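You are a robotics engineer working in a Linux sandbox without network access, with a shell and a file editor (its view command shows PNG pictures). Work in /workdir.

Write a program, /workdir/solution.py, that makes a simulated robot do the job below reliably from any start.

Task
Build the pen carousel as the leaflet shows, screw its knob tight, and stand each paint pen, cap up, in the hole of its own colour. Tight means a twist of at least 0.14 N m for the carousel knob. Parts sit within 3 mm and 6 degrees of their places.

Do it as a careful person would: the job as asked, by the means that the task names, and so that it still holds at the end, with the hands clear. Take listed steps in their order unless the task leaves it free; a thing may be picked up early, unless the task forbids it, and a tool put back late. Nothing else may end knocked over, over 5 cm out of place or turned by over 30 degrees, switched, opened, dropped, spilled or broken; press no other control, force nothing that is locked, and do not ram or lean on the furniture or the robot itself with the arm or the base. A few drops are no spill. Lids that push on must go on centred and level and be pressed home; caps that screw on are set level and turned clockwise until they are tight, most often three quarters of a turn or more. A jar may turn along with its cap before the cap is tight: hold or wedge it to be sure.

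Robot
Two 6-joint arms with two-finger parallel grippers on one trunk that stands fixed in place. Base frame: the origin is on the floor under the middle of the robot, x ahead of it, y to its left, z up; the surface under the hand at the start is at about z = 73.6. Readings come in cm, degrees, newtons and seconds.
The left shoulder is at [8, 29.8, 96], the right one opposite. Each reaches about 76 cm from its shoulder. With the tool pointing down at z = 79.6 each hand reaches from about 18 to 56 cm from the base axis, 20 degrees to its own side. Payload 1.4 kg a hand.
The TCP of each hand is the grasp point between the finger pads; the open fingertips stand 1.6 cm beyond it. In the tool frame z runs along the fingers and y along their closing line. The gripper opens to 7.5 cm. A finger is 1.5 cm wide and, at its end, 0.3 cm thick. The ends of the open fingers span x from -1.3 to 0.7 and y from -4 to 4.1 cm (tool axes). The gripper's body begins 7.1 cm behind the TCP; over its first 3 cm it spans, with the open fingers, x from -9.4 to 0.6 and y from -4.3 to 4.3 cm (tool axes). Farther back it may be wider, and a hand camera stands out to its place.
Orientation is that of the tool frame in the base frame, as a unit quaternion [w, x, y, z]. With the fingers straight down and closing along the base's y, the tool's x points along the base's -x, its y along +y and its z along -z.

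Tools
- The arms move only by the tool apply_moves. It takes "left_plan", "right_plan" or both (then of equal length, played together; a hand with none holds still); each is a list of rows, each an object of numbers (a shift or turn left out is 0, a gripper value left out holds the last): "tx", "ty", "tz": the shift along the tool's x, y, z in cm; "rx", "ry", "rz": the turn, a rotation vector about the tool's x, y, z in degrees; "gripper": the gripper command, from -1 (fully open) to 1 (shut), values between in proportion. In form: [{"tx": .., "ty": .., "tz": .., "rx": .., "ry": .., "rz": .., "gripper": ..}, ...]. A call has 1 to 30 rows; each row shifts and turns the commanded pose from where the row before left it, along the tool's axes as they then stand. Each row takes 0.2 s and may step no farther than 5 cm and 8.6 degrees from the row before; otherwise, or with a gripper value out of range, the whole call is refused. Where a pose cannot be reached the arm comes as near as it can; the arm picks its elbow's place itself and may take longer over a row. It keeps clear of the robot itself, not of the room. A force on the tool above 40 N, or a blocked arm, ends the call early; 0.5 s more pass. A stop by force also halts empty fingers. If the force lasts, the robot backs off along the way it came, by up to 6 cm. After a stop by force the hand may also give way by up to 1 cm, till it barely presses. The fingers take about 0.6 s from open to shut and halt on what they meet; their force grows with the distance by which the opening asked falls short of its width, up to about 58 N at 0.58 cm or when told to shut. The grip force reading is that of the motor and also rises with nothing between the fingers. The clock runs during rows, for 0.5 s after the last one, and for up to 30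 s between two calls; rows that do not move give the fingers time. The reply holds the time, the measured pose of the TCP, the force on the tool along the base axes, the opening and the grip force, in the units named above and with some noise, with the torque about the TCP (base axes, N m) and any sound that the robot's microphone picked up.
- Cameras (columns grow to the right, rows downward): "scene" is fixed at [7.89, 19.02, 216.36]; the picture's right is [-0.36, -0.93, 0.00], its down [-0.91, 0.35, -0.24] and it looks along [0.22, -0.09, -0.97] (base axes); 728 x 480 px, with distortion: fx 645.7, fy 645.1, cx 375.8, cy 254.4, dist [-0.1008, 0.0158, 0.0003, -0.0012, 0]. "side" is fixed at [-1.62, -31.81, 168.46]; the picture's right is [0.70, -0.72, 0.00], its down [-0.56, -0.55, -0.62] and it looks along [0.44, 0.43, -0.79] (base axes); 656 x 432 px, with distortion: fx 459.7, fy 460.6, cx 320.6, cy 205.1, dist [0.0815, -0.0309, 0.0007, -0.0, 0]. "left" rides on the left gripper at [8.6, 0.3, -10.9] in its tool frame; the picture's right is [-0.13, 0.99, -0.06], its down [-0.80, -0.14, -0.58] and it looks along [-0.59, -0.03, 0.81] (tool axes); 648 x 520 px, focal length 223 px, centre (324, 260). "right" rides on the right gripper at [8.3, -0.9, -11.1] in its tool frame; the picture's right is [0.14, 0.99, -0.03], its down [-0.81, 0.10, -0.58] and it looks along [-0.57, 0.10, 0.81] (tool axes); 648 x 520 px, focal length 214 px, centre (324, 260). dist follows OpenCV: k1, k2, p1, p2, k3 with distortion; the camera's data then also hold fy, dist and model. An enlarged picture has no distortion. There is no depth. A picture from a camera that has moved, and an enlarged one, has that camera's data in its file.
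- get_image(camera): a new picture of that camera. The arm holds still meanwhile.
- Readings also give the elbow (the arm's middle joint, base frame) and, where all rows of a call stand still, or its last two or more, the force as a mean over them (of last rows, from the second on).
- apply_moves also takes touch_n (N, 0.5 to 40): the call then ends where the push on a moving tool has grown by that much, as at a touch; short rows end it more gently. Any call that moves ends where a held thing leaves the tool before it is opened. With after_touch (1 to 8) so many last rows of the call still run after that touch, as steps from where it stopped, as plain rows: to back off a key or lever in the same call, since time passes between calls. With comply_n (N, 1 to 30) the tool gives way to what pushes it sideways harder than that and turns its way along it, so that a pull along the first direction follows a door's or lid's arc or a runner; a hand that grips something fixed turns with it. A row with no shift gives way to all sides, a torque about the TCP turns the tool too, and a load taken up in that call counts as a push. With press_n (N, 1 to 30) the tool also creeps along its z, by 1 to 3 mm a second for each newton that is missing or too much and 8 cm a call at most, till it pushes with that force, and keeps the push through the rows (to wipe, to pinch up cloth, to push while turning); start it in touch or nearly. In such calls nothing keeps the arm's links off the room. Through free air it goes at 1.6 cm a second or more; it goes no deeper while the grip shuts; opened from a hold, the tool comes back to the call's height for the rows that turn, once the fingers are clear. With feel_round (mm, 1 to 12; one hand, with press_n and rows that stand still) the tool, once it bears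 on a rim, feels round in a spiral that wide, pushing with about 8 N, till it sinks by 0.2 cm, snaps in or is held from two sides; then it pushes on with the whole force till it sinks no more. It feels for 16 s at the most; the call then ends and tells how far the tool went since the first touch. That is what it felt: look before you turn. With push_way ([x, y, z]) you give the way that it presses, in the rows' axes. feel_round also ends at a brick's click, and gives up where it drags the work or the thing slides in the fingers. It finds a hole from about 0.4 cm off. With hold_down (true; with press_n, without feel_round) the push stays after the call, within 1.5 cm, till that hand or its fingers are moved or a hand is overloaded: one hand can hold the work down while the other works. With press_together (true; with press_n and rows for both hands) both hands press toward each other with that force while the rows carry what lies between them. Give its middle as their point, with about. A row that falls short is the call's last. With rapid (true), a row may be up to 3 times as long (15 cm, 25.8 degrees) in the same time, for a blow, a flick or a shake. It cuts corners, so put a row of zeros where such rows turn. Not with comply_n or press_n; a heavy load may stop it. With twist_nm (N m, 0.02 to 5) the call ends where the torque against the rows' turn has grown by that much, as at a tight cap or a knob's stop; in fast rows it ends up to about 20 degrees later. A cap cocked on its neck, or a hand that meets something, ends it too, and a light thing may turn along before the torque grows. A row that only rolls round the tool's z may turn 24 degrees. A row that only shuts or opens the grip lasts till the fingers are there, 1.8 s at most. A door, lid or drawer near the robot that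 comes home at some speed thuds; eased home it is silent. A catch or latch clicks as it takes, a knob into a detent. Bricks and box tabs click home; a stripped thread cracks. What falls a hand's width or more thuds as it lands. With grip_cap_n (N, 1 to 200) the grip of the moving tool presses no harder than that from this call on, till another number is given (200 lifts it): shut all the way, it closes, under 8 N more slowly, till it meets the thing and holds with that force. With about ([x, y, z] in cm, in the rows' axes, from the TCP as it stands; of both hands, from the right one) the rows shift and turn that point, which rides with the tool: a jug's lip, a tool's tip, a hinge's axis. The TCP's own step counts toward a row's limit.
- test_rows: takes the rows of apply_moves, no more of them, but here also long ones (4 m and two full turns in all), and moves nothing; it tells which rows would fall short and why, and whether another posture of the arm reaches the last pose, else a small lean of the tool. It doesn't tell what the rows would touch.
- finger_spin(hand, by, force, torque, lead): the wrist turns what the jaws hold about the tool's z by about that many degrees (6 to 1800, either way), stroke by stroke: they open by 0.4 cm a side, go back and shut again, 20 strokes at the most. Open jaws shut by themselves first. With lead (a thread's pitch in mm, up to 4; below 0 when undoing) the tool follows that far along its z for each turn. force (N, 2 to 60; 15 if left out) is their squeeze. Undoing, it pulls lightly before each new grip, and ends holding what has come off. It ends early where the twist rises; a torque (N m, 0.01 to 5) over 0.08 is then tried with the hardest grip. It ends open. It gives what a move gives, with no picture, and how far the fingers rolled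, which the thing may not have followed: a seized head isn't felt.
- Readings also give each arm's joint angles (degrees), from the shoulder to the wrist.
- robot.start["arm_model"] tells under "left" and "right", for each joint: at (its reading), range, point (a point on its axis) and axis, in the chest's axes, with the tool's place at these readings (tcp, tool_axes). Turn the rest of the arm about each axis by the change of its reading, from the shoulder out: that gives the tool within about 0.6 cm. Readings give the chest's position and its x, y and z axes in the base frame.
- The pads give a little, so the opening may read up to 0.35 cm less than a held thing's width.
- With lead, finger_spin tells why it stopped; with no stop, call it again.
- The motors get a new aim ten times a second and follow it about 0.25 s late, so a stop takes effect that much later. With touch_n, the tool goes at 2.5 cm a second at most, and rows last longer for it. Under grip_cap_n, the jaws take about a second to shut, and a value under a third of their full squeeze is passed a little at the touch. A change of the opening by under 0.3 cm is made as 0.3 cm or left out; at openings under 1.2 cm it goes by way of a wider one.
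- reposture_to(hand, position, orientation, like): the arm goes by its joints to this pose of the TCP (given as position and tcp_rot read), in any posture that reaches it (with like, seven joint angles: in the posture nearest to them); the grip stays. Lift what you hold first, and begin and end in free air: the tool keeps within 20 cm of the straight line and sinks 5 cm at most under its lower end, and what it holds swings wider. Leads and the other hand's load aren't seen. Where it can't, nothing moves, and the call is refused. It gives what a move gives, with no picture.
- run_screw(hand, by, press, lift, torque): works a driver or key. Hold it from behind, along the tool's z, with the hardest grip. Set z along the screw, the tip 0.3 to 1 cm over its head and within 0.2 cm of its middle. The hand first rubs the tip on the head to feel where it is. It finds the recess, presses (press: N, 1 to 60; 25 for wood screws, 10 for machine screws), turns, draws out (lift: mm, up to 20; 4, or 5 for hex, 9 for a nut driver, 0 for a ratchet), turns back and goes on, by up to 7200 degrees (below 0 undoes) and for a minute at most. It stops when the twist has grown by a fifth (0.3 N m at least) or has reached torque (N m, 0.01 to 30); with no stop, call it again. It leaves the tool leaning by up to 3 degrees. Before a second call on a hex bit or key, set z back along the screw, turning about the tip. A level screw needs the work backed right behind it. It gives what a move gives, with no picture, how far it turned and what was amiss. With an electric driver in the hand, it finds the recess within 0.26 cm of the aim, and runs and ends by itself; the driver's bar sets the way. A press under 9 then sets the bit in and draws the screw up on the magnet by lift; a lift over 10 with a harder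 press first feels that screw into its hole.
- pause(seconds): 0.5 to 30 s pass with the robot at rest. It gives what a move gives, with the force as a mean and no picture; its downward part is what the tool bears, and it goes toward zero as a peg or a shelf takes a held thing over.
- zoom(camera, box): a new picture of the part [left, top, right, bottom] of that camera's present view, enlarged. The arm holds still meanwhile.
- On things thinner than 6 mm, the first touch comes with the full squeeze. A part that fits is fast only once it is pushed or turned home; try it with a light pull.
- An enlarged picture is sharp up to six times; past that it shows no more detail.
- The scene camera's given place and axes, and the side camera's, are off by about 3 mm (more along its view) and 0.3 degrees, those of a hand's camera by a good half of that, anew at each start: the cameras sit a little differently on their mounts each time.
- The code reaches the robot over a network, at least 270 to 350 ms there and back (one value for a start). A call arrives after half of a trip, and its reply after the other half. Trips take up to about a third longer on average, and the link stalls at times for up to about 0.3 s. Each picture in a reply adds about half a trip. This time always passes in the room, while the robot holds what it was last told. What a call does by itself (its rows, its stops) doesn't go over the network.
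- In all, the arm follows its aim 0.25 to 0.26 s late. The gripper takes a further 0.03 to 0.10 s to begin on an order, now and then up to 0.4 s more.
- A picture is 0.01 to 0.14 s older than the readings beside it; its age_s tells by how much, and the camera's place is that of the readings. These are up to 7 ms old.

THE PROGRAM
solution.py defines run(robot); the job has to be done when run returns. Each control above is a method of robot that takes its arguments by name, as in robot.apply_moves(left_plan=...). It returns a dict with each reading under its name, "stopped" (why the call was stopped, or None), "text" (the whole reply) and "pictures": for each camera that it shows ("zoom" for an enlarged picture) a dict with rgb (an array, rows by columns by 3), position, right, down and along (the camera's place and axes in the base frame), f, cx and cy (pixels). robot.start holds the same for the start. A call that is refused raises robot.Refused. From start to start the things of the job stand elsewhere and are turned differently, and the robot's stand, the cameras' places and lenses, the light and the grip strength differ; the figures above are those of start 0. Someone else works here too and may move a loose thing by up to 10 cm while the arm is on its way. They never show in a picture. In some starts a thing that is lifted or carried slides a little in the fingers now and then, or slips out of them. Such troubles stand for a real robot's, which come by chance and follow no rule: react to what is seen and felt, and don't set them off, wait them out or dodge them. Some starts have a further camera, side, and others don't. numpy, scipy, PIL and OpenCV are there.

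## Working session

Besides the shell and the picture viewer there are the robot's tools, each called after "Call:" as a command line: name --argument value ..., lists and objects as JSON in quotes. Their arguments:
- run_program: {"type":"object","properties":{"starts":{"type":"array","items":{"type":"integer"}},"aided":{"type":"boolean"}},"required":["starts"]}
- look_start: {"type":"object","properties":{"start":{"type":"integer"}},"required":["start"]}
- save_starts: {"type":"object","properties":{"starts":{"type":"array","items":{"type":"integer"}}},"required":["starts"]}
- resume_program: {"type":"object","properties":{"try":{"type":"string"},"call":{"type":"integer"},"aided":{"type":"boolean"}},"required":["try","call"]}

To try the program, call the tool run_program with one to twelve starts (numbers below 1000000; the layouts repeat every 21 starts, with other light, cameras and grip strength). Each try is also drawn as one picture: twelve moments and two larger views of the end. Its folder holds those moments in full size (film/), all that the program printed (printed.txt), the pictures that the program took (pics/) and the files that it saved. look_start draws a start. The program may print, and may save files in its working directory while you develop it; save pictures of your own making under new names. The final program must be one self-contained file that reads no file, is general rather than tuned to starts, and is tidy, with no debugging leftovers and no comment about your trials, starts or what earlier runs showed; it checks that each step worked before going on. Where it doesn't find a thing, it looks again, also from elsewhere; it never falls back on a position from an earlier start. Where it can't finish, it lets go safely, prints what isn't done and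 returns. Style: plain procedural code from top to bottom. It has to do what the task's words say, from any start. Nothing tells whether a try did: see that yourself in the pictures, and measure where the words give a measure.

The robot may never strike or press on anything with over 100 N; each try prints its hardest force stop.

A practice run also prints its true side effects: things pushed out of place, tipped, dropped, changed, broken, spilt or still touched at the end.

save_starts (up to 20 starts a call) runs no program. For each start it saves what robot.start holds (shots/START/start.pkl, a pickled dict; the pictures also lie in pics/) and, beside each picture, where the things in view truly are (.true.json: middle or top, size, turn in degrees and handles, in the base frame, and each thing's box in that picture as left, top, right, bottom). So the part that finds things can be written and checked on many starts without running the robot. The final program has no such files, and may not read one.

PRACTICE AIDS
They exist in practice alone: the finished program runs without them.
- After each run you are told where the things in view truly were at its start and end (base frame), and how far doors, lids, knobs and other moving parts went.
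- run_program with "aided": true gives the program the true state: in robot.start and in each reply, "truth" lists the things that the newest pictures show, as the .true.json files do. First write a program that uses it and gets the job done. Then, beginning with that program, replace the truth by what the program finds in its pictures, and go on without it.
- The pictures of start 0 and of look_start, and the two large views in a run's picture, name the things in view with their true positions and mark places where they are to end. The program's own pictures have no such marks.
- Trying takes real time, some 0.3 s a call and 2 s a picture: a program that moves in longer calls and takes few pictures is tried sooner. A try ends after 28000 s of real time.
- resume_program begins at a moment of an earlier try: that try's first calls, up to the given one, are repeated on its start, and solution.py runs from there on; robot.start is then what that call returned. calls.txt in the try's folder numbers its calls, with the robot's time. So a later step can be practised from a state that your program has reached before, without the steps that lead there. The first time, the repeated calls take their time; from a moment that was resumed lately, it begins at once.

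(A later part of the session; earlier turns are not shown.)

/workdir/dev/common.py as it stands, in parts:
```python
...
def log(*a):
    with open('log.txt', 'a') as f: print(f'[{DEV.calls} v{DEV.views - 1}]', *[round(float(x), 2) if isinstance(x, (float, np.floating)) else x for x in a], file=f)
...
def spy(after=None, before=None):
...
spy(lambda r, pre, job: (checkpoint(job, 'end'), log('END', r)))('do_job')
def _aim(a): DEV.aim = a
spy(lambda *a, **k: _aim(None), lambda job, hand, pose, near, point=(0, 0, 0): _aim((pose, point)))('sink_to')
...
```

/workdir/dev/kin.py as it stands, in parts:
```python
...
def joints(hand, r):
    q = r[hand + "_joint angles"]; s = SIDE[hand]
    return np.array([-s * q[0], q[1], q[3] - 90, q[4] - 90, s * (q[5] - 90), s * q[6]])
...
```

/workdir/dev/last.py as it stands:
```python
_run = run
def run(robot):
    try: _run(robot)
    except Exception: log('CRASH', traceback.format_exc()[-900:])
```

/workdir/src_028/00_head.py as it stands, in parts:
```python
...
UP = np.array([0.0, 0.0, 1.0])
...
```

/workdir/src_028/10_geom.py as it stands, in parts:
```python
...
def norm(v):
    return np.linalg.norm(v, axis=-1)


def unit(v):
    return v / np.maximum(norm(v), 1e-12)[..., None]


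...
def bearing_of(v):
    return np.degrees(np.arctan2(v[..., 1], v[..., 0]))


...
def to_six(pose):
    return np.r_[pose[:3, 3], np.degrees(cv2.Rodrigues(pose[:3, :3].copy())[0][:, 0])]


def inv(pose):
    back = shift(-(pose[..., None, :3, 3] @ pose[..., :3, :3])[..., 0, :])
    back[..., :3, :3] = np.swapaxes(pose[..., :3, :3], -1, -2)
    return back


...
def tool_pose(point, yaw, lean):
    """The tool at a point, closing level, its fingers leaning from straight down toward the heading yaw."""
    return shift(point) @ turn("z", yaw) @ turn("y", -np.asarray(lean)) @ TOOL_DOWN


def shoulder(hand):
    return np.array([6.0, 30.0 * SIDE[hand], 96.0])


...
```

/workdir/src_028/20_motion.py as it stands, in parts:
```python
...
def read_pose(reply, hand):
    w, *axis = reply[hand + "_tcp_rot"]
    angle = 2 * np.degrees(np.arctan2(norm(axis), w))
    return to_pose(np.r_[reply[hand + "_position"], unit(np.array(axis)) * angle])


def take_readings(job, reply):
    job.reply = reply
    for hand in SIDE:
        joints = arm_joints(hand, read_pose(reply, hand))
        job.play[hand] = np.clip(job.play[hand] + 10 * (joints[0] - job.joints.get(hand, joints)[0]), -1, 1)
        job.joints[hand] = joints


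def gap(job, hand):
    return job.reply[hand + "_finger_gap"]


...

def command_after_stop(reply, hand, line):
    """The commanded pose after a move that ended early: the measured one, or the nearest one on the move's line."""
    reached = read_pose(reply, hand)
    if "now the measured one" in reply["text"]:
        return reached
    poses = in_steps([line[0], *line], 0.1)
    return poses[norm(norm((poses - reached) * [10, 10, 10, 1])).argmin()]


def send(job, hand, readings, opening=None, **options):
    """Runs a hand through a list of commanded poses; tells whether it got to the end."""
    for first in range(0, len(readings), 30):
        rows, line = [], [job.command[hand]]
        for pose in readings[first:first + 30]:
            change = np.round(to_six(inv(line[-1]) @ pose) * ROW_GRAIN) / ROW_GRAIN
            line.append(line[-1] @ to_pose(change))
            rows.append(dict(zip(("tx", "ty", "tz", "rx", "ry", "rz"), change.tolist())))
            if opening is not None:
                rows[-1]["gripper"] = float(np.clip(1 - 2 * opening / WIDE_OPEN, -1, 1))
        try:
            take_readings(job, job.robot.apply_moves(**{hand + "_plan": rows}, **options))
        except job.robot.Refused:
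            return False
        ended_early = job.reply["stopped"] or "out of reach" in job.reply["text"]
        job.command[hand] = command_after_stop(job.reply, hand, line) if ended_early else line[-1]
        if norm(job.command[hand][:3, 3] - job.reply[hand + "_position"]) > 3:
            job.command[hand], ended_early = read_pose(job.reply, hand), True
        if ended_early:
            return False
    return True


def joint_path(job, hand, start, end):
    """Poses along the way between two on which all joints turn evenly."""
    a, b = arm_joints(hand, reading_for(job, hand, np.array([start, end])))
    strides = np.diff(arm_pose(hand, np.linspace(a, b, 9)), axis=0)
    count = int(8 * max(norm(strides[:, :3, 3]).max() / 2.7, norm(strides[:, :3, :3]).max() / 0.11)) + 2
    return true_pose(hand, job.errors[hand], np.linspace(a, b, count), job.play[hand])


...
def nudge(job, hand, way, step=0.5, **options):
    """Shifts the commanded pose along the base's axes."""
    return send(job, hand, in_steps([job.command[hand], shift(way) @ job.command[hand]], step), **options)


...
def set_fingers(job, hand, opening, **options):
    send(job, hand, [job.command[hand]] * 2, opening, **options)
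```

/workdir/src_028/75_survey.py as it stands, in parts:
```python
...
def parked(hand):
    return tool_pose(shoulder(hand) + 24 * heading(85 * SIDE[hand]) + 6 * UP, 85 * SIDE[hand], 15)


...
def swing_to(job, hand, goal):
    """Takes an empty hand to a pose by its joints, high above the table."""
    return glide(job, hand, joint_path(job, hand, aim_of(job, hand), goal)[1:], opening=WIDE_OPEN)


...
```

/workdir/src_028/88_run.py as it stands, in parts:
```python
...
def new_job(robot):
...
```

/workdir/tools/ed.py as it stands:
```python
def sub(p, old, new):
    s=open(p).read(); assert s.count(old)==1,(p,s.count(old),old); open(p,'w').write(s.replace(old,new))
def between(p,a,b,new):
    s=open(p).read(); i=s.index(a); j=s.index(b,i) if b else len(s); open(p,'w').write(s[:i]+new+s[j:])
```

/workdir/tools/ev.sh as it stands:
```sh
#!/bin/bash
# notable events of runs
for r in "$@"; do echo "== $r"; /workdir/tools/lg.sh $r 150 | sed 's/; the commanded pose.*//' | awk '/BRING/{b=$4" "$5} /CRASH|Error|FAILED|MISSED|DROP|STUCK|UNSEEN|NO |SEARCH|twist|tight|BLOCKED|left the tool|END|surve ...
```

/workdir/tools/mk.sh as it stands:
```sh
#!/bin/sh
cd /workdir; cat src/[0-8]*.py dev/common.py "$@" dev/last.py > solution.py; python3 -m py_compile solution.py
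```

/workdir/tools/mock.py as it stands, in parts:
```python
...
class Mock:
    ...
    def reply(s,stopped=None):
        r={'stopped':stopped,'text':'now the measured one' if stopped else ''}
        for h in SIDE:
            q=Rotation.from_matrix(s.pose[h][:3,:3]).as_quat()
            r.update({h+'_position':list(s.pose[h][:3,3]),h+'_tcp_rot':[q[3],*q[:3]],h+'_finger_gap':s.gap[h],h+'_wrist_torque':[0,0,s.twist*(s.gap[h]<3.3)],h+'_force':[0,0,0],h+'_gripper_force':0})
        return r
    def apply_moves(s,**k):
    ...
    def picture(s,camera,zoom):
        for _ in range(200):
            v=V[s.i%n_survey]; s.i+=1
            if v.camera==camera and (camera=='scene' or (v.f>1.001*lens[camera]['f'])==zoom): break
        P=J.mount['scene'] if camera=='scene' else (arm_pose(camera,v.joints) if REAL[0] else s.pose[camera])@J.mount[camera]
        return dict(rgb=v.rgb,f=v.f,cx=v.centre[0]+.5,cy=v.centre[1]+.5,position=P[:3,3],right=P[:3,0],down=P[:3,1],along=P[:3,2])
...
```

```bash
cd /workdir; grep -l reposture dev/*.py; cat > dev/f3.py <<'E'
def run(robot):
    job = new_job(robot); h = 'right'
    def show(tag): log(tag, 't', job.reply['t'], job.reply[h + '_position'], 'off', to_six(inv(job.command[h]) @ read_pose(job.reply, h))[3:], (read_pose(job.reply, h) - job.command[h])[:3, 3], gap(job, h))
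    def updown():
        nudge(job, h, 3 * UP, 1); show(' up'); nudge(job, h, -3 * UP, 1); show(' down')
    def resync():
        r = job.reply
        try:
            n = job.robot.reposture_to(hand=h, position=r[h + '_position'], orientation=r[h + '_tcp_rot'], like=r[h + '_joint angles'])
        except robot.Refused as e:
            log('refused', str(e)[:300]); return
        job.command[h] = read_pose(r, h); take_readings(job, n); show('resync'); log(n['text'][:200].replace('\n', ' | '), '...', n['text'][-200:].replace('\n', ' | '))
    log([k for k in robot.start if k.startswith('right')])
    swing_to(job, 'left', parked('left'))
    for point, lean in (([45.5, 19.5, 99], 45), ([40, -20, 97], 30), ([24, -50, 82], 10)):
        P = tool_pose(point, bearing_of(np.array(point) - shoulder(h)), lean)
        swing_to(job, h, P); set_fingers(job, h, 3); show('arrive'); updown(); resync(); updown()
    nudge(job, h, -10 * UP, 0.5, touch_n=6); show('touch'); resync()
    nudge(job, h, 4 * UP, 1); updown()
E
tools/mk.sh dev/f3.py
```

```text
(no output)
```

Call:
run_program --starts '[87]' --aided true

```text
start 87: the program ran to its end; ended at 54 s after 27 calls; force stops 0; side effects: none; picture: runs/030_start87/film.png
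truly, at the start (base frame, cm): thrust bearing middle [32.3, 21.9, 75.0], turned -163.0 degrees; pen tray middle [53.3, 5.3, 75.6], turned 58.0 degrees; short spacer middle [53.1, -21.4, 75.3], turned -128.0 degrees; colour wheel middle [46.6, 36.6, 75.9], turned 121.0 degrees; long spacer middle [32.5, 25.9, 75.8], turned -110.0 degrees; nib dish middle [23.9, 26.7, 75.0], turned -125.0 degrees; brass collar middle [33.1, 16.3, 75.0], turned 15.0 degrees; red paint pen middle [40.7, 56.3, 82.1], turned 11.0 degrees; orange paint pen middle [48.4, -10.3, 82.1], turned 112.0 degrees; yellow paint pen middle [59.0, -11.0, 82.1], turned 97.0 degrees; green paint pen middle [58.6, -16.3, 82.1], turned -42.0 degrees; teal paint pen middle [45.5, 50.5, 82.1], turned 7.0 degrees; blue paint pen middle [51.3, 55.3, 82.1], turned -114.0 degrees; purple paint pen middle [48.0, -15.6, 82.1], turned 71.0 degrees; pink paint pen middle [46.0, 55.8, 82.1], turned -126.0 degrees; brown paint pen middle [53.3, -16.0, 82.1], turned 167.0 degrees
truly, at the end (base frame, cm): thrust bearing middle [32.3, 21.9, 75.0], turned -163.0 degrees; pen tray middle [53.3, 5.3, 75.6], turned 58.0 degrees; short spacer middle [53.1, -21.4, 75.3], turned -128.0 degrees; colour wheel middle [46.6, 36.6, 75.9], turned 121.0 degrees; long spacer middle [32.5, 25.9, 75.8], turned -110.0 degrees; nib dish middle [23.9, 26.7, 75.0], turned -125.0 degrees; brass collar middle [33.1, 16.3, 75.0], turned 15.0 degrees; red paint pen middle [40.7, 56.3, 82.1], turned 11.0 degrees; orange paint pen middle [48.4, -10.3, 82.1], turned 112.0 degrees; yellow paint pen middle [59.0, -11.0, 82.1], turned 97.0 degrees; green paint pen middle [58.6, -16.3, 82.1], turned -42.0 degrees; teal paint pen middle [45.5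, 50.5, 82.1], turned 7.0 degrees; blue paint pen middle [51.3, 55.3, 82.1], turned -114.0 degrees; purple paint pen middle [48.0, -15.6, 82.1], turned 71.0 degrees; pink paint pen middle [46.0, 55.8, 82.1], turned -126.0 degrees; brown paint pen middle [53.3, -16.0, 82.1], turned 167.0 degrees
```

```bash
cd /workdir; cut -c1-420 runs/030_start87/log.txt | grep -v '!! None'
```

```text
[0 v-1] ['right_position', 'right_tcp_rot', 'right_force', 'right_wrist_torque', 'right_finger_gap', 'right_gripper_force', 'right_joint angles', 'right_elbow']
[3 v-1] arrive t 11.3 [44.73, 18.72, 99.38] off [ 0.01 -0.12  0.05] [-0.11  0.01  0.31] 3.02
[4 v-1]  up t 12.6 [44.69, 18.67, 99.93] off [ 0.   -0.69  0.06] [-0.15 -0.04  0.01] 3.02
[5 v-1]  down t 14.1 [44.83, 18.59, 96.07] off [0.17 0.52 0.14] [-0.01 -0.12 -0.85] 3.02
[6 v-1] resync t 15.2 [44.77, 18.6, 96.08] off [0. 0. 0.] [-0.06  0.01  0.01] 3.02
[6 v-1] t: 15.2 | left_position: [8.18, 54.0, 102.12] | left_tcp_rot: [0.098, -0.668, 0.733, 0.089] | left_force: [1.4, 0.1, 0.9] | left_wrist_torque: [-0.01, -0.03, 0.0] | left_finger_gap: 7.51 | left_gripper_force: 0.0 ...  0.2 | right_joint angles: [51.4, 54.4, 0.0, 38.4, 42.0, 90.2, 0.1] | right_elbow: [20.59, -11.61, 111.4] | chest position: [0.01, 0.01, 96.0] | chest axes: [[1.0, 0.0, 0.0], [0.0, 1.0, 0.0], [0.
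[7 v-1]  up t 16.9 [44.8, 18.52, 99.21] off [-0.02 -0.28 -0.04] [-0.03 -0.07  0.14] 3.02
[8 v-1]  down t 18.6 [44.78, 18.67, 95.92] off [-0.13  0.21 -0.06] [-0.05  0.08 -0.15] 3.02
[10 v-1] arrive t 24.4 [40.07, -19.92, 97.05] off [-0.03 -0.02 -0.16] [-0.01  0.04 -0.16] 3.05
[11 v-1]  up t 25.9 [40.1, -19.91, 100.06] off [-0.05  0.09 -0.16] [ 0.02  0.05 -0.15] 3.05
[12 v-1]  down t 27.3 [40.07, -20.02, 97.37] off [ 0.   -0.02 -0.05] [-0.01 -0.06  0.16] 3.05
[13 v-1] resync t 28.4 [40.05, -20.02, 97.36] off [0. 0. 0.] [-0.02  0.   -0.01] 3.05
[13 v-1] t: 28.4 | left_position: [8.18, 54.0, 102.12] | left_tcp_rot: [0.098, -0.668, 0.733, 0.089] | left_force: [0.6, 1.2, 0.0] | left_wrist_torque: [0.01, 0.01, 0.03] | left_finger_gap: 7.51 | left_gripper_force: 0.0 |  ... : 0.1 | right_joint angles: [16.4, 0.0, 0.0, 108.4, 41.2, 90.0, -0.1] | right_elbow: [7.91, -29.4, 122.4] | chest position: [0.01, 0.01, 96.0] | chest axes: [[1.0, 0.0, 0.0], [0.0, 1.0, 0.0], 
[14 v-1]  up t 29.9 [40.01, -20.02, 100.05] off [ 0.02  0.49 -0.11] [-0.06 -0.   -0.32] 3.05
[15 v-1]  down t 31.3 [40.17, -19.97, 97.63] off [-0.02 -0.14 -0.13] [0.1  0.05 0.26] 3.05
[17 v-1] arrive t 37.3 [24.11, -50.12, 82.17] off [-0.07  0.1  -0.21] [ 0.05 -0.02  0.05] 3.05
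[18 v-1]  up t 38.8 [23.97, -50.03, 84.91] off [-0.07  0.35 -0.11] [-0.09  0.07 -0.21] 3.05
[19 v-1]  down t 40.3 [24.15, -50.11, 82.23] off [ 0.07 -0.21  0.03] [ 0.09 -0.01  0.11] 3.05
[20 v-1] resync t 41.4 [24.1, -50.09, 82.27] off [-0.05  0.16  0.11] [-0.05  0.02  0.04] 3.05
[20 v-1] t: 41.4 | left_position: [8.18, 54.0, 102.12] | left_tcp_rot: [0.098, -0.667, 0.733, 0.089] | left_force: [0.7, 0.6, 0.4] | left_wrist_torque: [-0.01, 0.01, -0.01] | left_finger_gap: 7.51 | left_gripper_force: 0. ... 0.0 | right_joint angles: [-48.0, 10.7, 0.0, 130.2, 28.6, 90.0, 0.1] | right_elbow: [10.6, -35.1, 121.91] | chest position: [0.01, 0.01, 96.0] | chest axes: [[1.0, 0.0, 0.0], [0.0, 1.0, 0.0], [0
[21 v-1]  up t 42.8 [23.99, -50.03, 85.0] off [-0.    0.26  0.11] [-0.16  0.08 -0.23] 3.05
[22 v-1]  down t 44.3 [24.2, -50.14, 82.39] off [-0.05 -0.1   0.  ] [ 0.05 -0.03  0.16] 3.05
[23 v-1] touch t 47.6 [24.23, -50.19, 77.18] off [-0.09 -0.21  0.01] [ 0.08 -0.07 -0.  ] 3.05
[24 v-1] resync t 48.6 [24.24, -50.19, 77.17] off [0. 0. 0.] [ 0.01  0.   -0.01] 3.05
[24 v-1] t: 48.6 | left_position: [8.18, 54.0, 102.12] | left_tcp_rot: [0.098, -0.668, 0.732, 0.089] | left_force: [0.2, -0.3, -0.1] | left_wrist_torque: [0.01, -0.03, -0.01] | left_finger_gap: 7.51 | left_gripper_force:  ... 1 | right_joint angles: [-48.0, 19.4, 0.0, 134.2, 15.6, 90.0, 0.3] | right_elbow: [13.21, -37.99, 120.91] | chest position: [0.01, 0.01, 96.0] | chest axes: [[1.0, 0.0, 0.0], [0.0, 1.0, 0.0], [0
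[26 v-1]  up t 51.9 [24.25, -50.1, 84.1] off [0.05 0.36 0.1 ] [ 0.02  0.09 -0.08] 3.05
[27 v-1]  down t 53.4 [24.24, -50.21, 81.37] off [ 0.03 -0.26  0.15] [ 0.01 -0.02  0.19] 3.05
```

```bash
cd /workdir; python3 - <<'E'
import sys; sys.path.insert(0,'tools')
from ed import *
between('src/20_motion.py','def command_after_stop','def send','''def stay_put(job, hand):
    """Makes the measured pose the commanded one, which a move that ends early may leave anywhere along its way."""
    reply, job.command[hand] = job.reply, read_pose(job.reply, hand)
    if "now the measured one" not in reply["text"]:
        job.robot.reposture_to(hand=hand, position=reply[hand + "_position"], orientation=reply[hand + "_tcp_rot"],
                               like=reply[hand + "_joint angles"])


''')
between('src/20_motion.py','''        try:
            take_readings(job, job.robot.apply_moves''','def joint_path','''        try:
            take_readings(job, job.robot.apply_moves(**{hand + "_plan": rows}, **options))
            job.command[hand], behind = line[-1], norm(line[-1][:3, 3] - job.reply[hand + "_position"])
            if job.reply["stopped"] or "out of reach" in job.reply["text"] or behind > 3:
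                stay_put(job, hand)
                return False
        except job.robot.Refused:
            return False
    return True


''')
E
sed -n '/^def stay_put/,/^def joint_path/p' src/20_motion.py; cat src/85_knob.py; cat tools/mock.py; grep -n "command_after_stop" -r src dev/common.py
```

```text
def stay_put(job, hand):
    """Makes the measured pose the commanded one, which a move that ends early may leave anywhere along its way."""
    reply, job.command[hand] = job.reply, read_pose(job.reply, hand)
    if "now the measured one" not in reply["text"]:
        job.robot.reposture_to(hand=hand, position=reply[hand + "_position"], orientation=reply[hand + "_tcp_rot"],
                               like=reply[hand + "_joint angles"])


def send(job, hand, readings, opening=None, **options):
    """Runs a hand through a list of commanded poses; tells whether it got to the end."""
    for first in range(0, len(readings), 30):
        rows, line = [], [job.command[hand]]
        for pose in readings[first:first + 30]:
            change = np.round(to_six(inv(line[-1]) @ pose) * ROW_GRAIN) / ROW_GRAIN
            line.append(line[-1] @ to_pose(change))
            rows.append(dict(zip(("tx", "ty", "tz", "rx", "ry", "rz"), change.tolist())))
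            if opening is not None:
                rows[-1]["gripper"] = float(np.clip(1 - 2 * opening / WIDE_OPEN, -1, 1))
        try:
            take_readings(job, job.robot.apply_moves(**{hand + "_plan": rows}, **options))
            job.command[hand], behind = line[-1], norm(line[-1][:3, 3] - job.reply[hand + "_position"])
            if job.reply["stopped"] or "out of reach" in job.reply["text"] or behind > 3:
                stay_put(job, hand)
                return False
        except job.robot.Refused:
            return False
    return True


def joint_path(job, hand, start, end):


# ---------------------------------------------------------------- screwing the knob

def turn_on_spindle(job, hand, angle, step=8.0, **options):
    """Turns a hand about the spindle, as far as the arm allows; tells whether nothing stopped it."""
    angles = np.linspace(0, angle, int(abs(angle) / step) + 2)[1:]
    poses = job.base @ turn("z", angles) @ inv(job.base) @ aim_of(job, hand)
    poses = poses[:np.cumprod(np.isfinite(strain(job, hand, poses) + strain(job, hand, lifted(poses, 3)))).sum()]
    return send(job, hand, reading_for(job, hand, poses), **options)


def start_thread(job, hand):
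    """Presses the knob lightly onto its stud and gives it a first turn."""
    nudge(job, hand, -0.9 * UP, 0.3)
    turn_on_spindle(job, hand, -80, 5)
    nudge(job, hand, np.clip(tool_now(job, hand)[2, 3] - aim_of(job, hand)[2, 3], 0, 1) * UP)


def best_stroke(job):
    """The hand that can turn the knob farthest in one go, with its poses along that stroke, 10 degrees apart."""
    usable = (LEANS >= 0) & (LEANS <= 55)
    grips, strokes = grips_for(job, "knob", higher=0.15)[usable], []
    for hand in SIDE:
        facing = turn("z", bearing_of(job.base[:3, 3] - shoulder(hand)))
        tools = spun_like(job.poses["knob"], facing) @ SPINS @ inv(grips)[:, None]
        fine = np.isfinite(strain(job, hand, lifted(tools, -1), 1.5) + strain(job, hand, lifted(tools, 3), 1.5))
        for lean, poses, row in zip(LEANS[usable], tools, fine):
            before, after = np.cumprod(row[17:9:-1]).sum(), np.cumprod(row[18:26]).sum()
            merit = before + after - strain(job, hand, poses[18]) - ((lean - 22) / 12) ** 2
            strokes.append((merit, hand, poses[18 - before:18 + after]))
    return max(strokes, key=lambda stroke: stroke[0])[1:]


def twist(job, hand):
    return job.reply[hand + "_wrist_torque"][2]


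def final_twist(job, hand, stroke, force):
    """Turns the knob on in small steps; gives the torque that it took, beyond that of the empty hand."""
    readings = []
    set_fingers(job, hand, width_of(job, "knob") + 1.5)
    start = stroke[max(len(stroke) // 2 - 4, 0)]
    turn_on_spindle(job, hand, wrap(bearing_of(start[:3, 1]) - bearing_of(aim_of(job, hand)[:3, 1])))
    for step in range(19):
        if step == 5:
            set_fingers(job, hand, 0, grip_cap_n=force)
        turn_on_spindle(job, hand, -4, 3)
        readings.append(twist(job, hand))
        taken = np.mean(sorted(readings[5:] + [0, 0, 0])[-3:]) - np.mean(readings[:5])
        if step > 6 and taken > TIGHT + 0.08:
            break
    return taken


def tighten(job):
    """Screws the knob down stroke by stroke; tells whether it then is tight and seen on its seat."""
    hand, stroke = best_stroke(job)
    opening, force, tight = width_of(job, "knob") + 1.5, GRIP_FORCE, False
    seat = job.base @ shift(job.scale * SEATS["knob"] * UP)
    if len(stroke) < 3 or not (park(job, OTHER[hand]) and travel(job, hand, lifted(stroke[0], 3), opening)):
        park(job, hand)
        return False
    travel_left, angle = job.poses.pop("knob")[2, 3] - seat[2, 3], 10 * (len(stroke) - 1)
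    for turned in np.arange(0, 16, angle / 360):
        sunk = min(PITCH * turned, travel_left)
        glide(job, hand, [lifted(stroke[0], -sunk)], 1.0)
        set_fingers(job, hand, 0, grip_cap_n=force)
        if gap(job, hand) < 2:
            break
        if turned < 1.2:
            nudge(job, hand, -0.6 * UP)
        free = turn_on_spindle(job, hand, -angle, twist_nm=0.2)
        if turned > 3 and (not free or twist(job, hand) > 0.15):
            taken = final_twist(job, hand, stroke, force)
            tight = taken > TIGHT + 0.04
            force = min(force + 6 * (taken > 0.09), 50)
        if tight:
            break
        set_fingers(job, hand, opening)
        turn_on_spindle(job, hand, wrap(bearing_of(stroke[0][:3, 1]) - bearing_of(aim_of(job, hand)[:3, 1]) - 90) + 90)
    let_go(job, hand)
    view = close_view(job, hand, "knob", seat)
    pose = sighted(job, "knob", [seat, lifted(seat, 0.8)], [view], [0.08, 0.08, 0.25, 1, 1, 0, 0])
    if pose is not None:
        job.poses["knob"] = pose
    return tight and pose is not None and pose[2, 3] < seat[2, 3] + 0.45
# crash test: replays a recorded survey, then fakes the rest. usage: mock.py RUN fuzz seed
from off import *
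run_,fuzz,seed=sys.argv[1],float(sys.argv[2]),int(sys.argv[3]); rng=np.random.default_rng(seed)
V=views_of(run_); J=job_at(run_,name='survey'); start=pickle.load(open('/workdir/shots/0/start.pkl','rb')) if 0 else None
lens=J.lenses; n_survey=max(i for i,v in enumerate(V[:45]) if v.camera=='right' and v.f<1.05*lens['right']['f'] and v.tag<70)+1
class Mock:
    class Refused(Exception): pass
    def __init__(s):
        s.pose={h:camera_pose(lens[h])@inv(J.mount[h]) for h in SIDE}; s.gap=dict.fromkeys(SIDE,7.5); s.width=0; s.i=0; s.calls=0; s.sum=0; s.twist=0
        s.start=dict(s.reply(),pictures=lens)
    def reply(s,stopped=None):
        r={'stopped':stopped,'text':'now the measured one' if stopped else ''}
        for h in SIDE:
            q=Rotation.from_matrix(s.pose[h][:3,:3]).as_quat()
            r.update({h+'_position':list(s.pose[h][:3,3]),h+'_tcp_rot':[q[3],*q[:3]],h+'_finger_gap':s.gap[h],h+'_wrist_torque':[0,0,s.twist*(s.gap[h]<3.3)],h+'_force':[0,0,0],h+'_gripper_force':0})
        return r
    def apply_moves(s,**k):
        s.calls+=1; assert s.calls<6000
        for h in SIDE:
            rows=k.get(h+'_plan')
            if rows is None: continue
            assert 1<=len(rows)<=30
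            for r in rows:
                six=np.array([r[a] for a in('tx','ty','tz','rx','ry','rz')]); assert np.isfinite(six).all() and norm(six[:3])<=5 and norm(six[3:])<=8.6,six
                s.pose[h]=s.pose[h]@to_pose(six); s.sum+=abs(six).sum()
                if 'gripper' in r: s.gap[h]=s.width-0.1 if r['gripper']==1 else (1-r['gripper'])*3.75
                if rng.uniform()<fuzz/300 and s.gap[h]<s.width: s.gap[h]=0; print('   slip'); return s.reply('slip')
                if rng.uniform()<fuzz/20 and 'touch_n' in k: return s.reply('force')
        if 'twist_nm' in k: s.twist+=0.02
        return s.reply()
    def picture(s,camera,zoom):
        for _ in range(200):
            v=V[s.i%n_survey]; s.i+=1
            if v.camera==camera and (camera=='scene' or (v.f>1.001*lens[camera]['f'])==zoom): break
        P=J.mount['scene'] if camera=='scene' else (arm_pose(camera,v.joints) if REAL[0] else s.pose[camera])@J.mount[camera]
        return dict(rgb=v.rgb,f=v.f,cx=v.centre[0]+.5,cy=v.centre[1]+.5,position=P[:3,3],right=P[:3,0],down=P[:3,1],along=P[:3,2])
    def get_image(s,camera): return {'pictures':{camera:s.picture(camera,False)}}
    def zoom(s,camera,box):
        H,W=lens[camera]['rgb'].shape[:2]; assert 0<=box[0]<box[2]<=W and 0<=box[1]<box[3]<=H,box
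        return {'pictures':{'zoom':s.picture(camera,True)}}
REAL=[True]; R=Mock(); _locate,_survey,_pick,_search,_bring=locate,survey,pick_up,search,bring; HOME={}
def locate(shape,guesses,scale,views,spread):
    fit=_locate(shape,guesses,scale,views,spread) if REAL[0] or rng.uniform()<0.1 else None
    return fit if REAL[0] else SimpleNamespace(pose=guesses[0],found=np.array([0.1 if rng.uniform()<fuzz/8 else .8]*len(views)),length=10,scale=scale)
def survey(job): r=_survey(job); REAL[0]=False; HOME.update(job.poses); print('survey',r,len(job.poses),flush=True); return r
def pick_up(job,hold): R.width=width_of(job,hold.name); return _pick(job,hold)
def search(job,name,thorough):
    print('   search',name,thorough,flush=True); _search(job,name,thorough); job.poses[name]=HOME[name]
def bring(job,name,f): r=_bring(job,name,f); (r and job.setbacks==1) or print(name,r,job.setbacks,flush=True); return r
import off
if n_survey<42: del VIEWPOINTS[10:12]
for n in "locate survey pick_up search bring".split(): setattr(off,n,globals()[n])
def _say(n):
    f=getattr(off,n)
    def g(*a,**k):
        r=f(*a,**k)
        if r is None or r is False or r is np.False_ or (isinstance(r,tuple) and r[0] is None): print('no-'+n,end=' ')
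        return r
    setattr(off,n,g)
if len(sys.argv)>4: [_say(n) for n in 'plan_move route sighted reach_down set_in park arrived'.split()]
run(R); print('calls',R.calls,'sum',R.sum,'cpu',time.process_time())
```

```bash
cd /workdir; python3 - <<'E'
import sys; sys.path.insert(0,'tools')
from ed import *
s=open('tools/mock.py').read()
if 'reposture_to' not in s:
    sub('tools/mock.py',"    def picture(s","    def reposture_to(s,hand,position,orientation,like): s.calls+=1; return s.reply()\n    def picture(s")
    sub('tools/mock.py',"h+'_gripper_force':0}","h+'_gripper_force':0,h+'_joint angles':[0]*7}")
    sub('tools/mock.py',"'now the measured one' if stopped else","'now the measured one' if stopped=='slip' else")
E
cat > dev/f3.py <<'E'
def run(robot):
    job = new_job(robot); h = 'right'
    def show(tag): log(tag, 't', job.reply['t'], job.reply[h + '_position'], 'off', to_six(inv(job.command[h]) @ read_pose(job.reply, h))[3:], (read_pose(job.reply, h) - job.command[h])[:3, 3], gap(job, h), job.joints[h], [l[:260] for l in job.reply['text'].splitlines() if 'reach' in l])
    swing_to(job, 'left', parked('left'))
    for point, lean, way in (([45.5, 19.5, 99], 45, 4 * UP), ([50, -25, 100], 0, 12 * UP), ([60, -30, 97], 40, [20, 0, 0]), ([30, -20, 92], 10, [-14, 0, -8])):
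        P = tool_pose(point, bearing_of(np.array(point) - shoulder(h)), lean); way = np.array(way, float)
        swing_to(job, h, P); show('arrive')
        show(nudge(job, h, way, 1)); set_fingers(job, h, 3); show('fingers'); show(nudge(job, h, -0.3 * unit(way), 1)); show(nudge(job, h, -3 * unit(way), 1)); show(nudge(job, h, -5 * unit(way), 1))
_sp = stay_put
def stay_put(job, hand):
    try: _sp(job, hand); log('  stay_put')
    except job.robot.Refused as e: log('  REFUSED stay_put', str(e)[:200]); raise
E
tools/mk.sh dev/f3.py
```

```text
(no output)
```

Call:
run_program --starts '[87]' --aided true

```text
start 87: the program ran to its end; ended at 58 s after 30 calls; force stops 0; side effects: none; picture: runs/031_start87/film.png
truly, at the start (base frame, cm): thrust bearing middle [32.3, 21.9, 75.0], turned -163.0 degrees; pen tray middle [53.3, 5.3, 75.6], turned 58.0 degrees; short spacer middle [53.1, -21.4, 75.3], turned -128.0 degrees; colour wheel middle [46.6, 36.6, 75.9], turned 121.0 degrees; long spacer middle [32.5, 25.9, 75.8], turned -110.0 degrees; nib dish middle [23.9, 26.7, 75.0], turned -125.0 degrees; brass collar middle [33.1, 16.3, 75.0], turned 15.0 degrees; red paint pen middle [40.7, 56.3, 82.1], turned 11.0 degrees; orange paint pen middle [48.4, -10.3, 82.1], turned 112.0 degrees; yellow paint pen middle [59.0, -11.0, 82.1], turned 97.0 degrees; green paint pen middle [58.6, -16.3, 82.1], turned -42.0 degrees; teal paint pen middle [45.5, 50.5, 82.1], turned 7.0 degrees; blue paint pen middle [51.3, 55.3, 82.1], turned -114.0 degrees; purple paint pen middle [48.0, -15.6, 82.1], turned 71.0 degrees; pink paint pen middle [46.0, 55.8, 82.1], turned -126.0 degrees; brown paint pen middle [53.3, -16.0, 82.1], turned 167.0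 degrees
truly, at the end (base frame, cm): thrust bearing middle [32.3, 21.9, 75.0], turned -163.0 degrees; pen tray middle [53.3, 5.3, 75.6], turned 58.0 degrees; short spacer middle [53.1, -21.4, 75.3], turned -128.0 degrees; colour wheel middle [46.6, 36.6, 75.9], turned 121.0 degrees; long spacer middle [32.5, 25.9, 75.8], turned -110.0 degrees; nib dish middle [23.9, 26.7, 75.0], turned -125.0 degrees; brass collar middle [33.1, 16.3, 75.0], turned 15.0 degrees; red paint pen middle [40.7, 56.3, 82.1], turned 11.0 degrees; orange paint pen middle [48.1, -12.4, 82.1], turned 120.0 degrees; yellow paint pen middle [58.9, -11.6, 82.1], turned 102.0 degrees; green paint pen middle [59.0, -16.9, 82.1], turned -37.0 degrees; teal paint pen middle [45.5, 50.5, 82.1], turned 7.0 degrees; blue paint pen middle [51.3, 55.3, 82.1], turned -114.0 degrees; purple paint pen middle [48.6, -17.7, 82.1], turned 76.0 degrees; pink paint pen middle [46.0, 55.8, 82.1], turned -126.0 degrees; brown paint pen middle [54.2, -16.6, 82.1], turned 174.0 degrees
```

```bash
cd /workdir; cut -c1-330 runs/031_start87/log.txt | grep -v '!! None'
```

```text
[2 v-1] arrive t 9.6 [44.77, 18.52, 99.03] off [0.28 0.27 0.16] [-0.07 -0.19 -0.04] 7.51 [ 51.44  59.47 -68.1  -36.84  -0.32  -0.18] []
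[4 v-1]   stay_put
[4 v-1] False t 10.9 [44.64, 18.53, 100.05] off [0. 0. 0.] [0. 0. 0.] 7.51 [ 51.5   59.75 -70.7  -35.3   -0.15  -0.15] ['right hand out of reach, approached as far as the arm can: row 2 (row 2: the arm is stretched; short by 1.0 cm and 0.0 degrees)']
[5 v-1] fingers t 13.6 [44.61, 18.47, 99.42] off [ 0.12  0.89 -0.  ] [-0.03 -0.06 -0.63] 3.02 [ 51.53  61.07 -72.32 -34.1   -0.29  -0.16] []
[6 v-1] True t 14.7 [44.58, 18.51, 99.43] off [ 0.03  0.44 -0.07] [-0.06 -0.02 -0.32] 3.02 [ 51.55  57.99 -65.96 -37.84  -0.22  -0.11] []
[7 v-1] True t 16.4 [44.67, 18.49, 96.28] off [0.09 0.46 0.07] [ 0.03 -0.04 -0.47] 3.02 [ 51.47  52.66 -48.43 -50.02  -0.22  -0.2 ] []
[8 v-1] True t 18.2 [44.59, 18.49, 91.55] off [0.19 0.5  0.03] [-0.05 -0.04 -0.2 ] 3.02 [ 51.57  51.38 -35.33 -61.79  -0.38  -0.23] []
[10 v-1]   stay_put
[10 v-1] arrive t 22.3 [50.72, -18.16, 96.04] off [0. 0. 0.] [0. 0. 0.] 7.51 [ 14.82  53.58 -60.21  -2.27  -0.02  -0.18] ['right hand out of reach, approached as far as the arm can: row 16 (row 16: joint 4 at its end (1 is at the shoulder); short by 1.2 cm and 2.0 degrees)']
[12 v-1]   stay_put
[12 v-1] False t 24.4 [50.63, -18.16, 96.27] off [0. 0. 0.] [0. 0. 0.] 7.51 [ 14.89  53.63 -60.86  -1.66  -0.14  -0.24] ['right hand out of reach, approached as far as the arm can: row 1 (row 1: joint 4 at its end (1 is at the shoulder); short by 0.7 cm and 0.0 degrees)']
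[13 v-1] fingers t 26.9 [50.61, -18.16, 96.24] off [-0.01  0.   -0.11] [-0.02  0.   -0.03] 2.97 [ 14.9   53.4  -60.35  -1.94  -0.13  -0.14] []
[14 v-1] True t 28.1 [50.59, -18.15, 95.58] off [-0.07  0.45 -0.11] [-0.04  0.01 -0.39] 2.97 [ 14.9   52.97 -57.93  -3.48  -0.07  -0.14] []
[15 v-1] True t 29.5 [50.55, -18.27, 92.62] off [-0.05  0.34 -0.11] [-0.08 -0.11 -0.35] 2.97 [ 14.77  48.9  -43.53 -13.92  -0.07  -0.02] []
[16 v-1] True t 31.6 [50.63, -18.06, 87.9] off [-0.01  0.   -0.11] [-0.    0.09 -0.07] 2.97 [ 15.01  48.08 -31.33 -25.64  -0.15  -0.25] []
[17 v-1] arrive t 34.2 [59.99, -29.79, 97.21] off [ 0.19  0.46 -0.01] [-0.11  0.11 -0.28] 7.51 [  0.3   33.59 -20.75 -53.08  -0.3   -0.19] []
[19 v-1]   stay_put
[19 v-1] False t 36.9 [66.88, -29.82, 98.1] off [0. 0. 0.] [0. 0. 0.] 7.51 [  0.23  61.29 -71.6  -31.38  -0.26  -0.13] ['right hand out of reach, approached as far as the arm can: row 8 (row 8: the arm is stretched; short by 0.9 cm and 0.0 degrees)']
[20 v-1] fingers t 39.6 [66.9, -29.77, 97.84] off [0.15 0.21 0.07] [ 0.02  0.05 -0.26] 2.97 [  0.33  61.4  -71.3  -31.58  -0.47  -0.27] []
[21 v-1] True t 40.9 [66.51, -29.82, 97.59] off [0.15 0.72 0.07] [-0.07 -0.   -0.51] 2.97 [  0.27  57.9  -64.04 -34.82  -0.43  -0.23] []
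[22 v-1] True t 42.3 [63.38, -29.85, 97.21] off [0.15 1.09 0.07] [-0.2  -0.03 -0.9 ] 2.97 [  0.25  43.11 -36.29 -47.43  -0.42  -0.22] []
[23 v-1] True t 44.2 [58.51, -29.97, 97.81] off [0.19 0.32 0.17] [-0.07 -0.16 -0.3 ] 2.97 [  0.13  28.78 -14.14 -56.01  -0.38  -0.23] []
[24 v-1] arrive t 47.4 [30.16, -20.08, 92.14] off [ 0.01 -0.17  0.07] [ 0.08 -0.06  0.02] 7.48 [ 22.32  -1.06  28.18 -37.64   0.04   0.14] []
[26 v-1]   stay_put
[26 v-1] False t 50.5 [21.72, -20.05, 87.31] off [0. 0. 0.] [0. 0. 0.] 7.48 [ 31.46 -14.31  51.03 -46.74  -1.36  -8.88] ["right hand out of reach, approached as far as the arm can: row 11 (row 11: the arm would meet the robot's body; short by 0.7 cm and 0.0 degrees)"]
[27 v-1] fingers t 53.3 [21.71, -20.04, 87.31] off [ 0.01 -0.    0.11] [-0.01  0.01  0.  ] 3.02 [ 31.48 -14.32  51.04 -46.73  -1.37  -9.01] []
[28 v-1] True t 54.4 [21.91, -20.06, 87.34] off [-0.01  0.11  0.11] [-0.07 -0.01 -0.11] 3.02 [ 31.1  -13.84  50.62 -46.7   -1.27  -8.64] []
[29 v-1] True t 55.9 [24.57, -20.14, 88.9] off [ 0.14 -0.09  0.1 ] [-0.01 -0.09 -0.05] 3.02 [ 27.55 -10.01  43.87 -44.02  -0.83  -5.13] []
[30 v-1] True t 57.8 [28.93, -20.13, 91.41] off [ 0.26 -0.07  0.09] [ 0.   -0.08 -0.01] 3.02 [ 23.25  -2.85  31.61 -38.93  -0.18  -0.89] []
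```

```bash
cd /workdir; python3 - <<'E'
import sys; sys.path.insert(0,'tools')
from ed import *
s=open('dev/common.py').read()
if 'stay_put' not in s: sub('dev/common.py',"def _aim(a)","spy(lambda r, pre, job, hand: 'measured one' in job.reply['text'] or log('  RESYNC', [l[:150] for l in job.reply['text'].splitlines() if 'reach' in l]))('stay_put')\ndef _aim(a)")
E
sed -i 's/|blocked|/|blocked|RESYNC .[^]]|/' tools/ev.sh; tools/mk.sh; cd tools; export OPENBLAS_NUM_THREADS=1; (python3 mock.py 020_start50 1 1 | tail -2) & (python3 mock.py 028_start87 1 3 | tail -2); wait; awk 'length>120' ../src/*.py
```

```text
The carousel is built, its knob is tight and the pens stand in their holes.
calls 852 sum 31477.839999999887 cpu 86.914663886
The carousel is built, its knob is tight and the pens stand in their holes.
calls 913 sum 33426.20999999983 cpu 112.309242678
```

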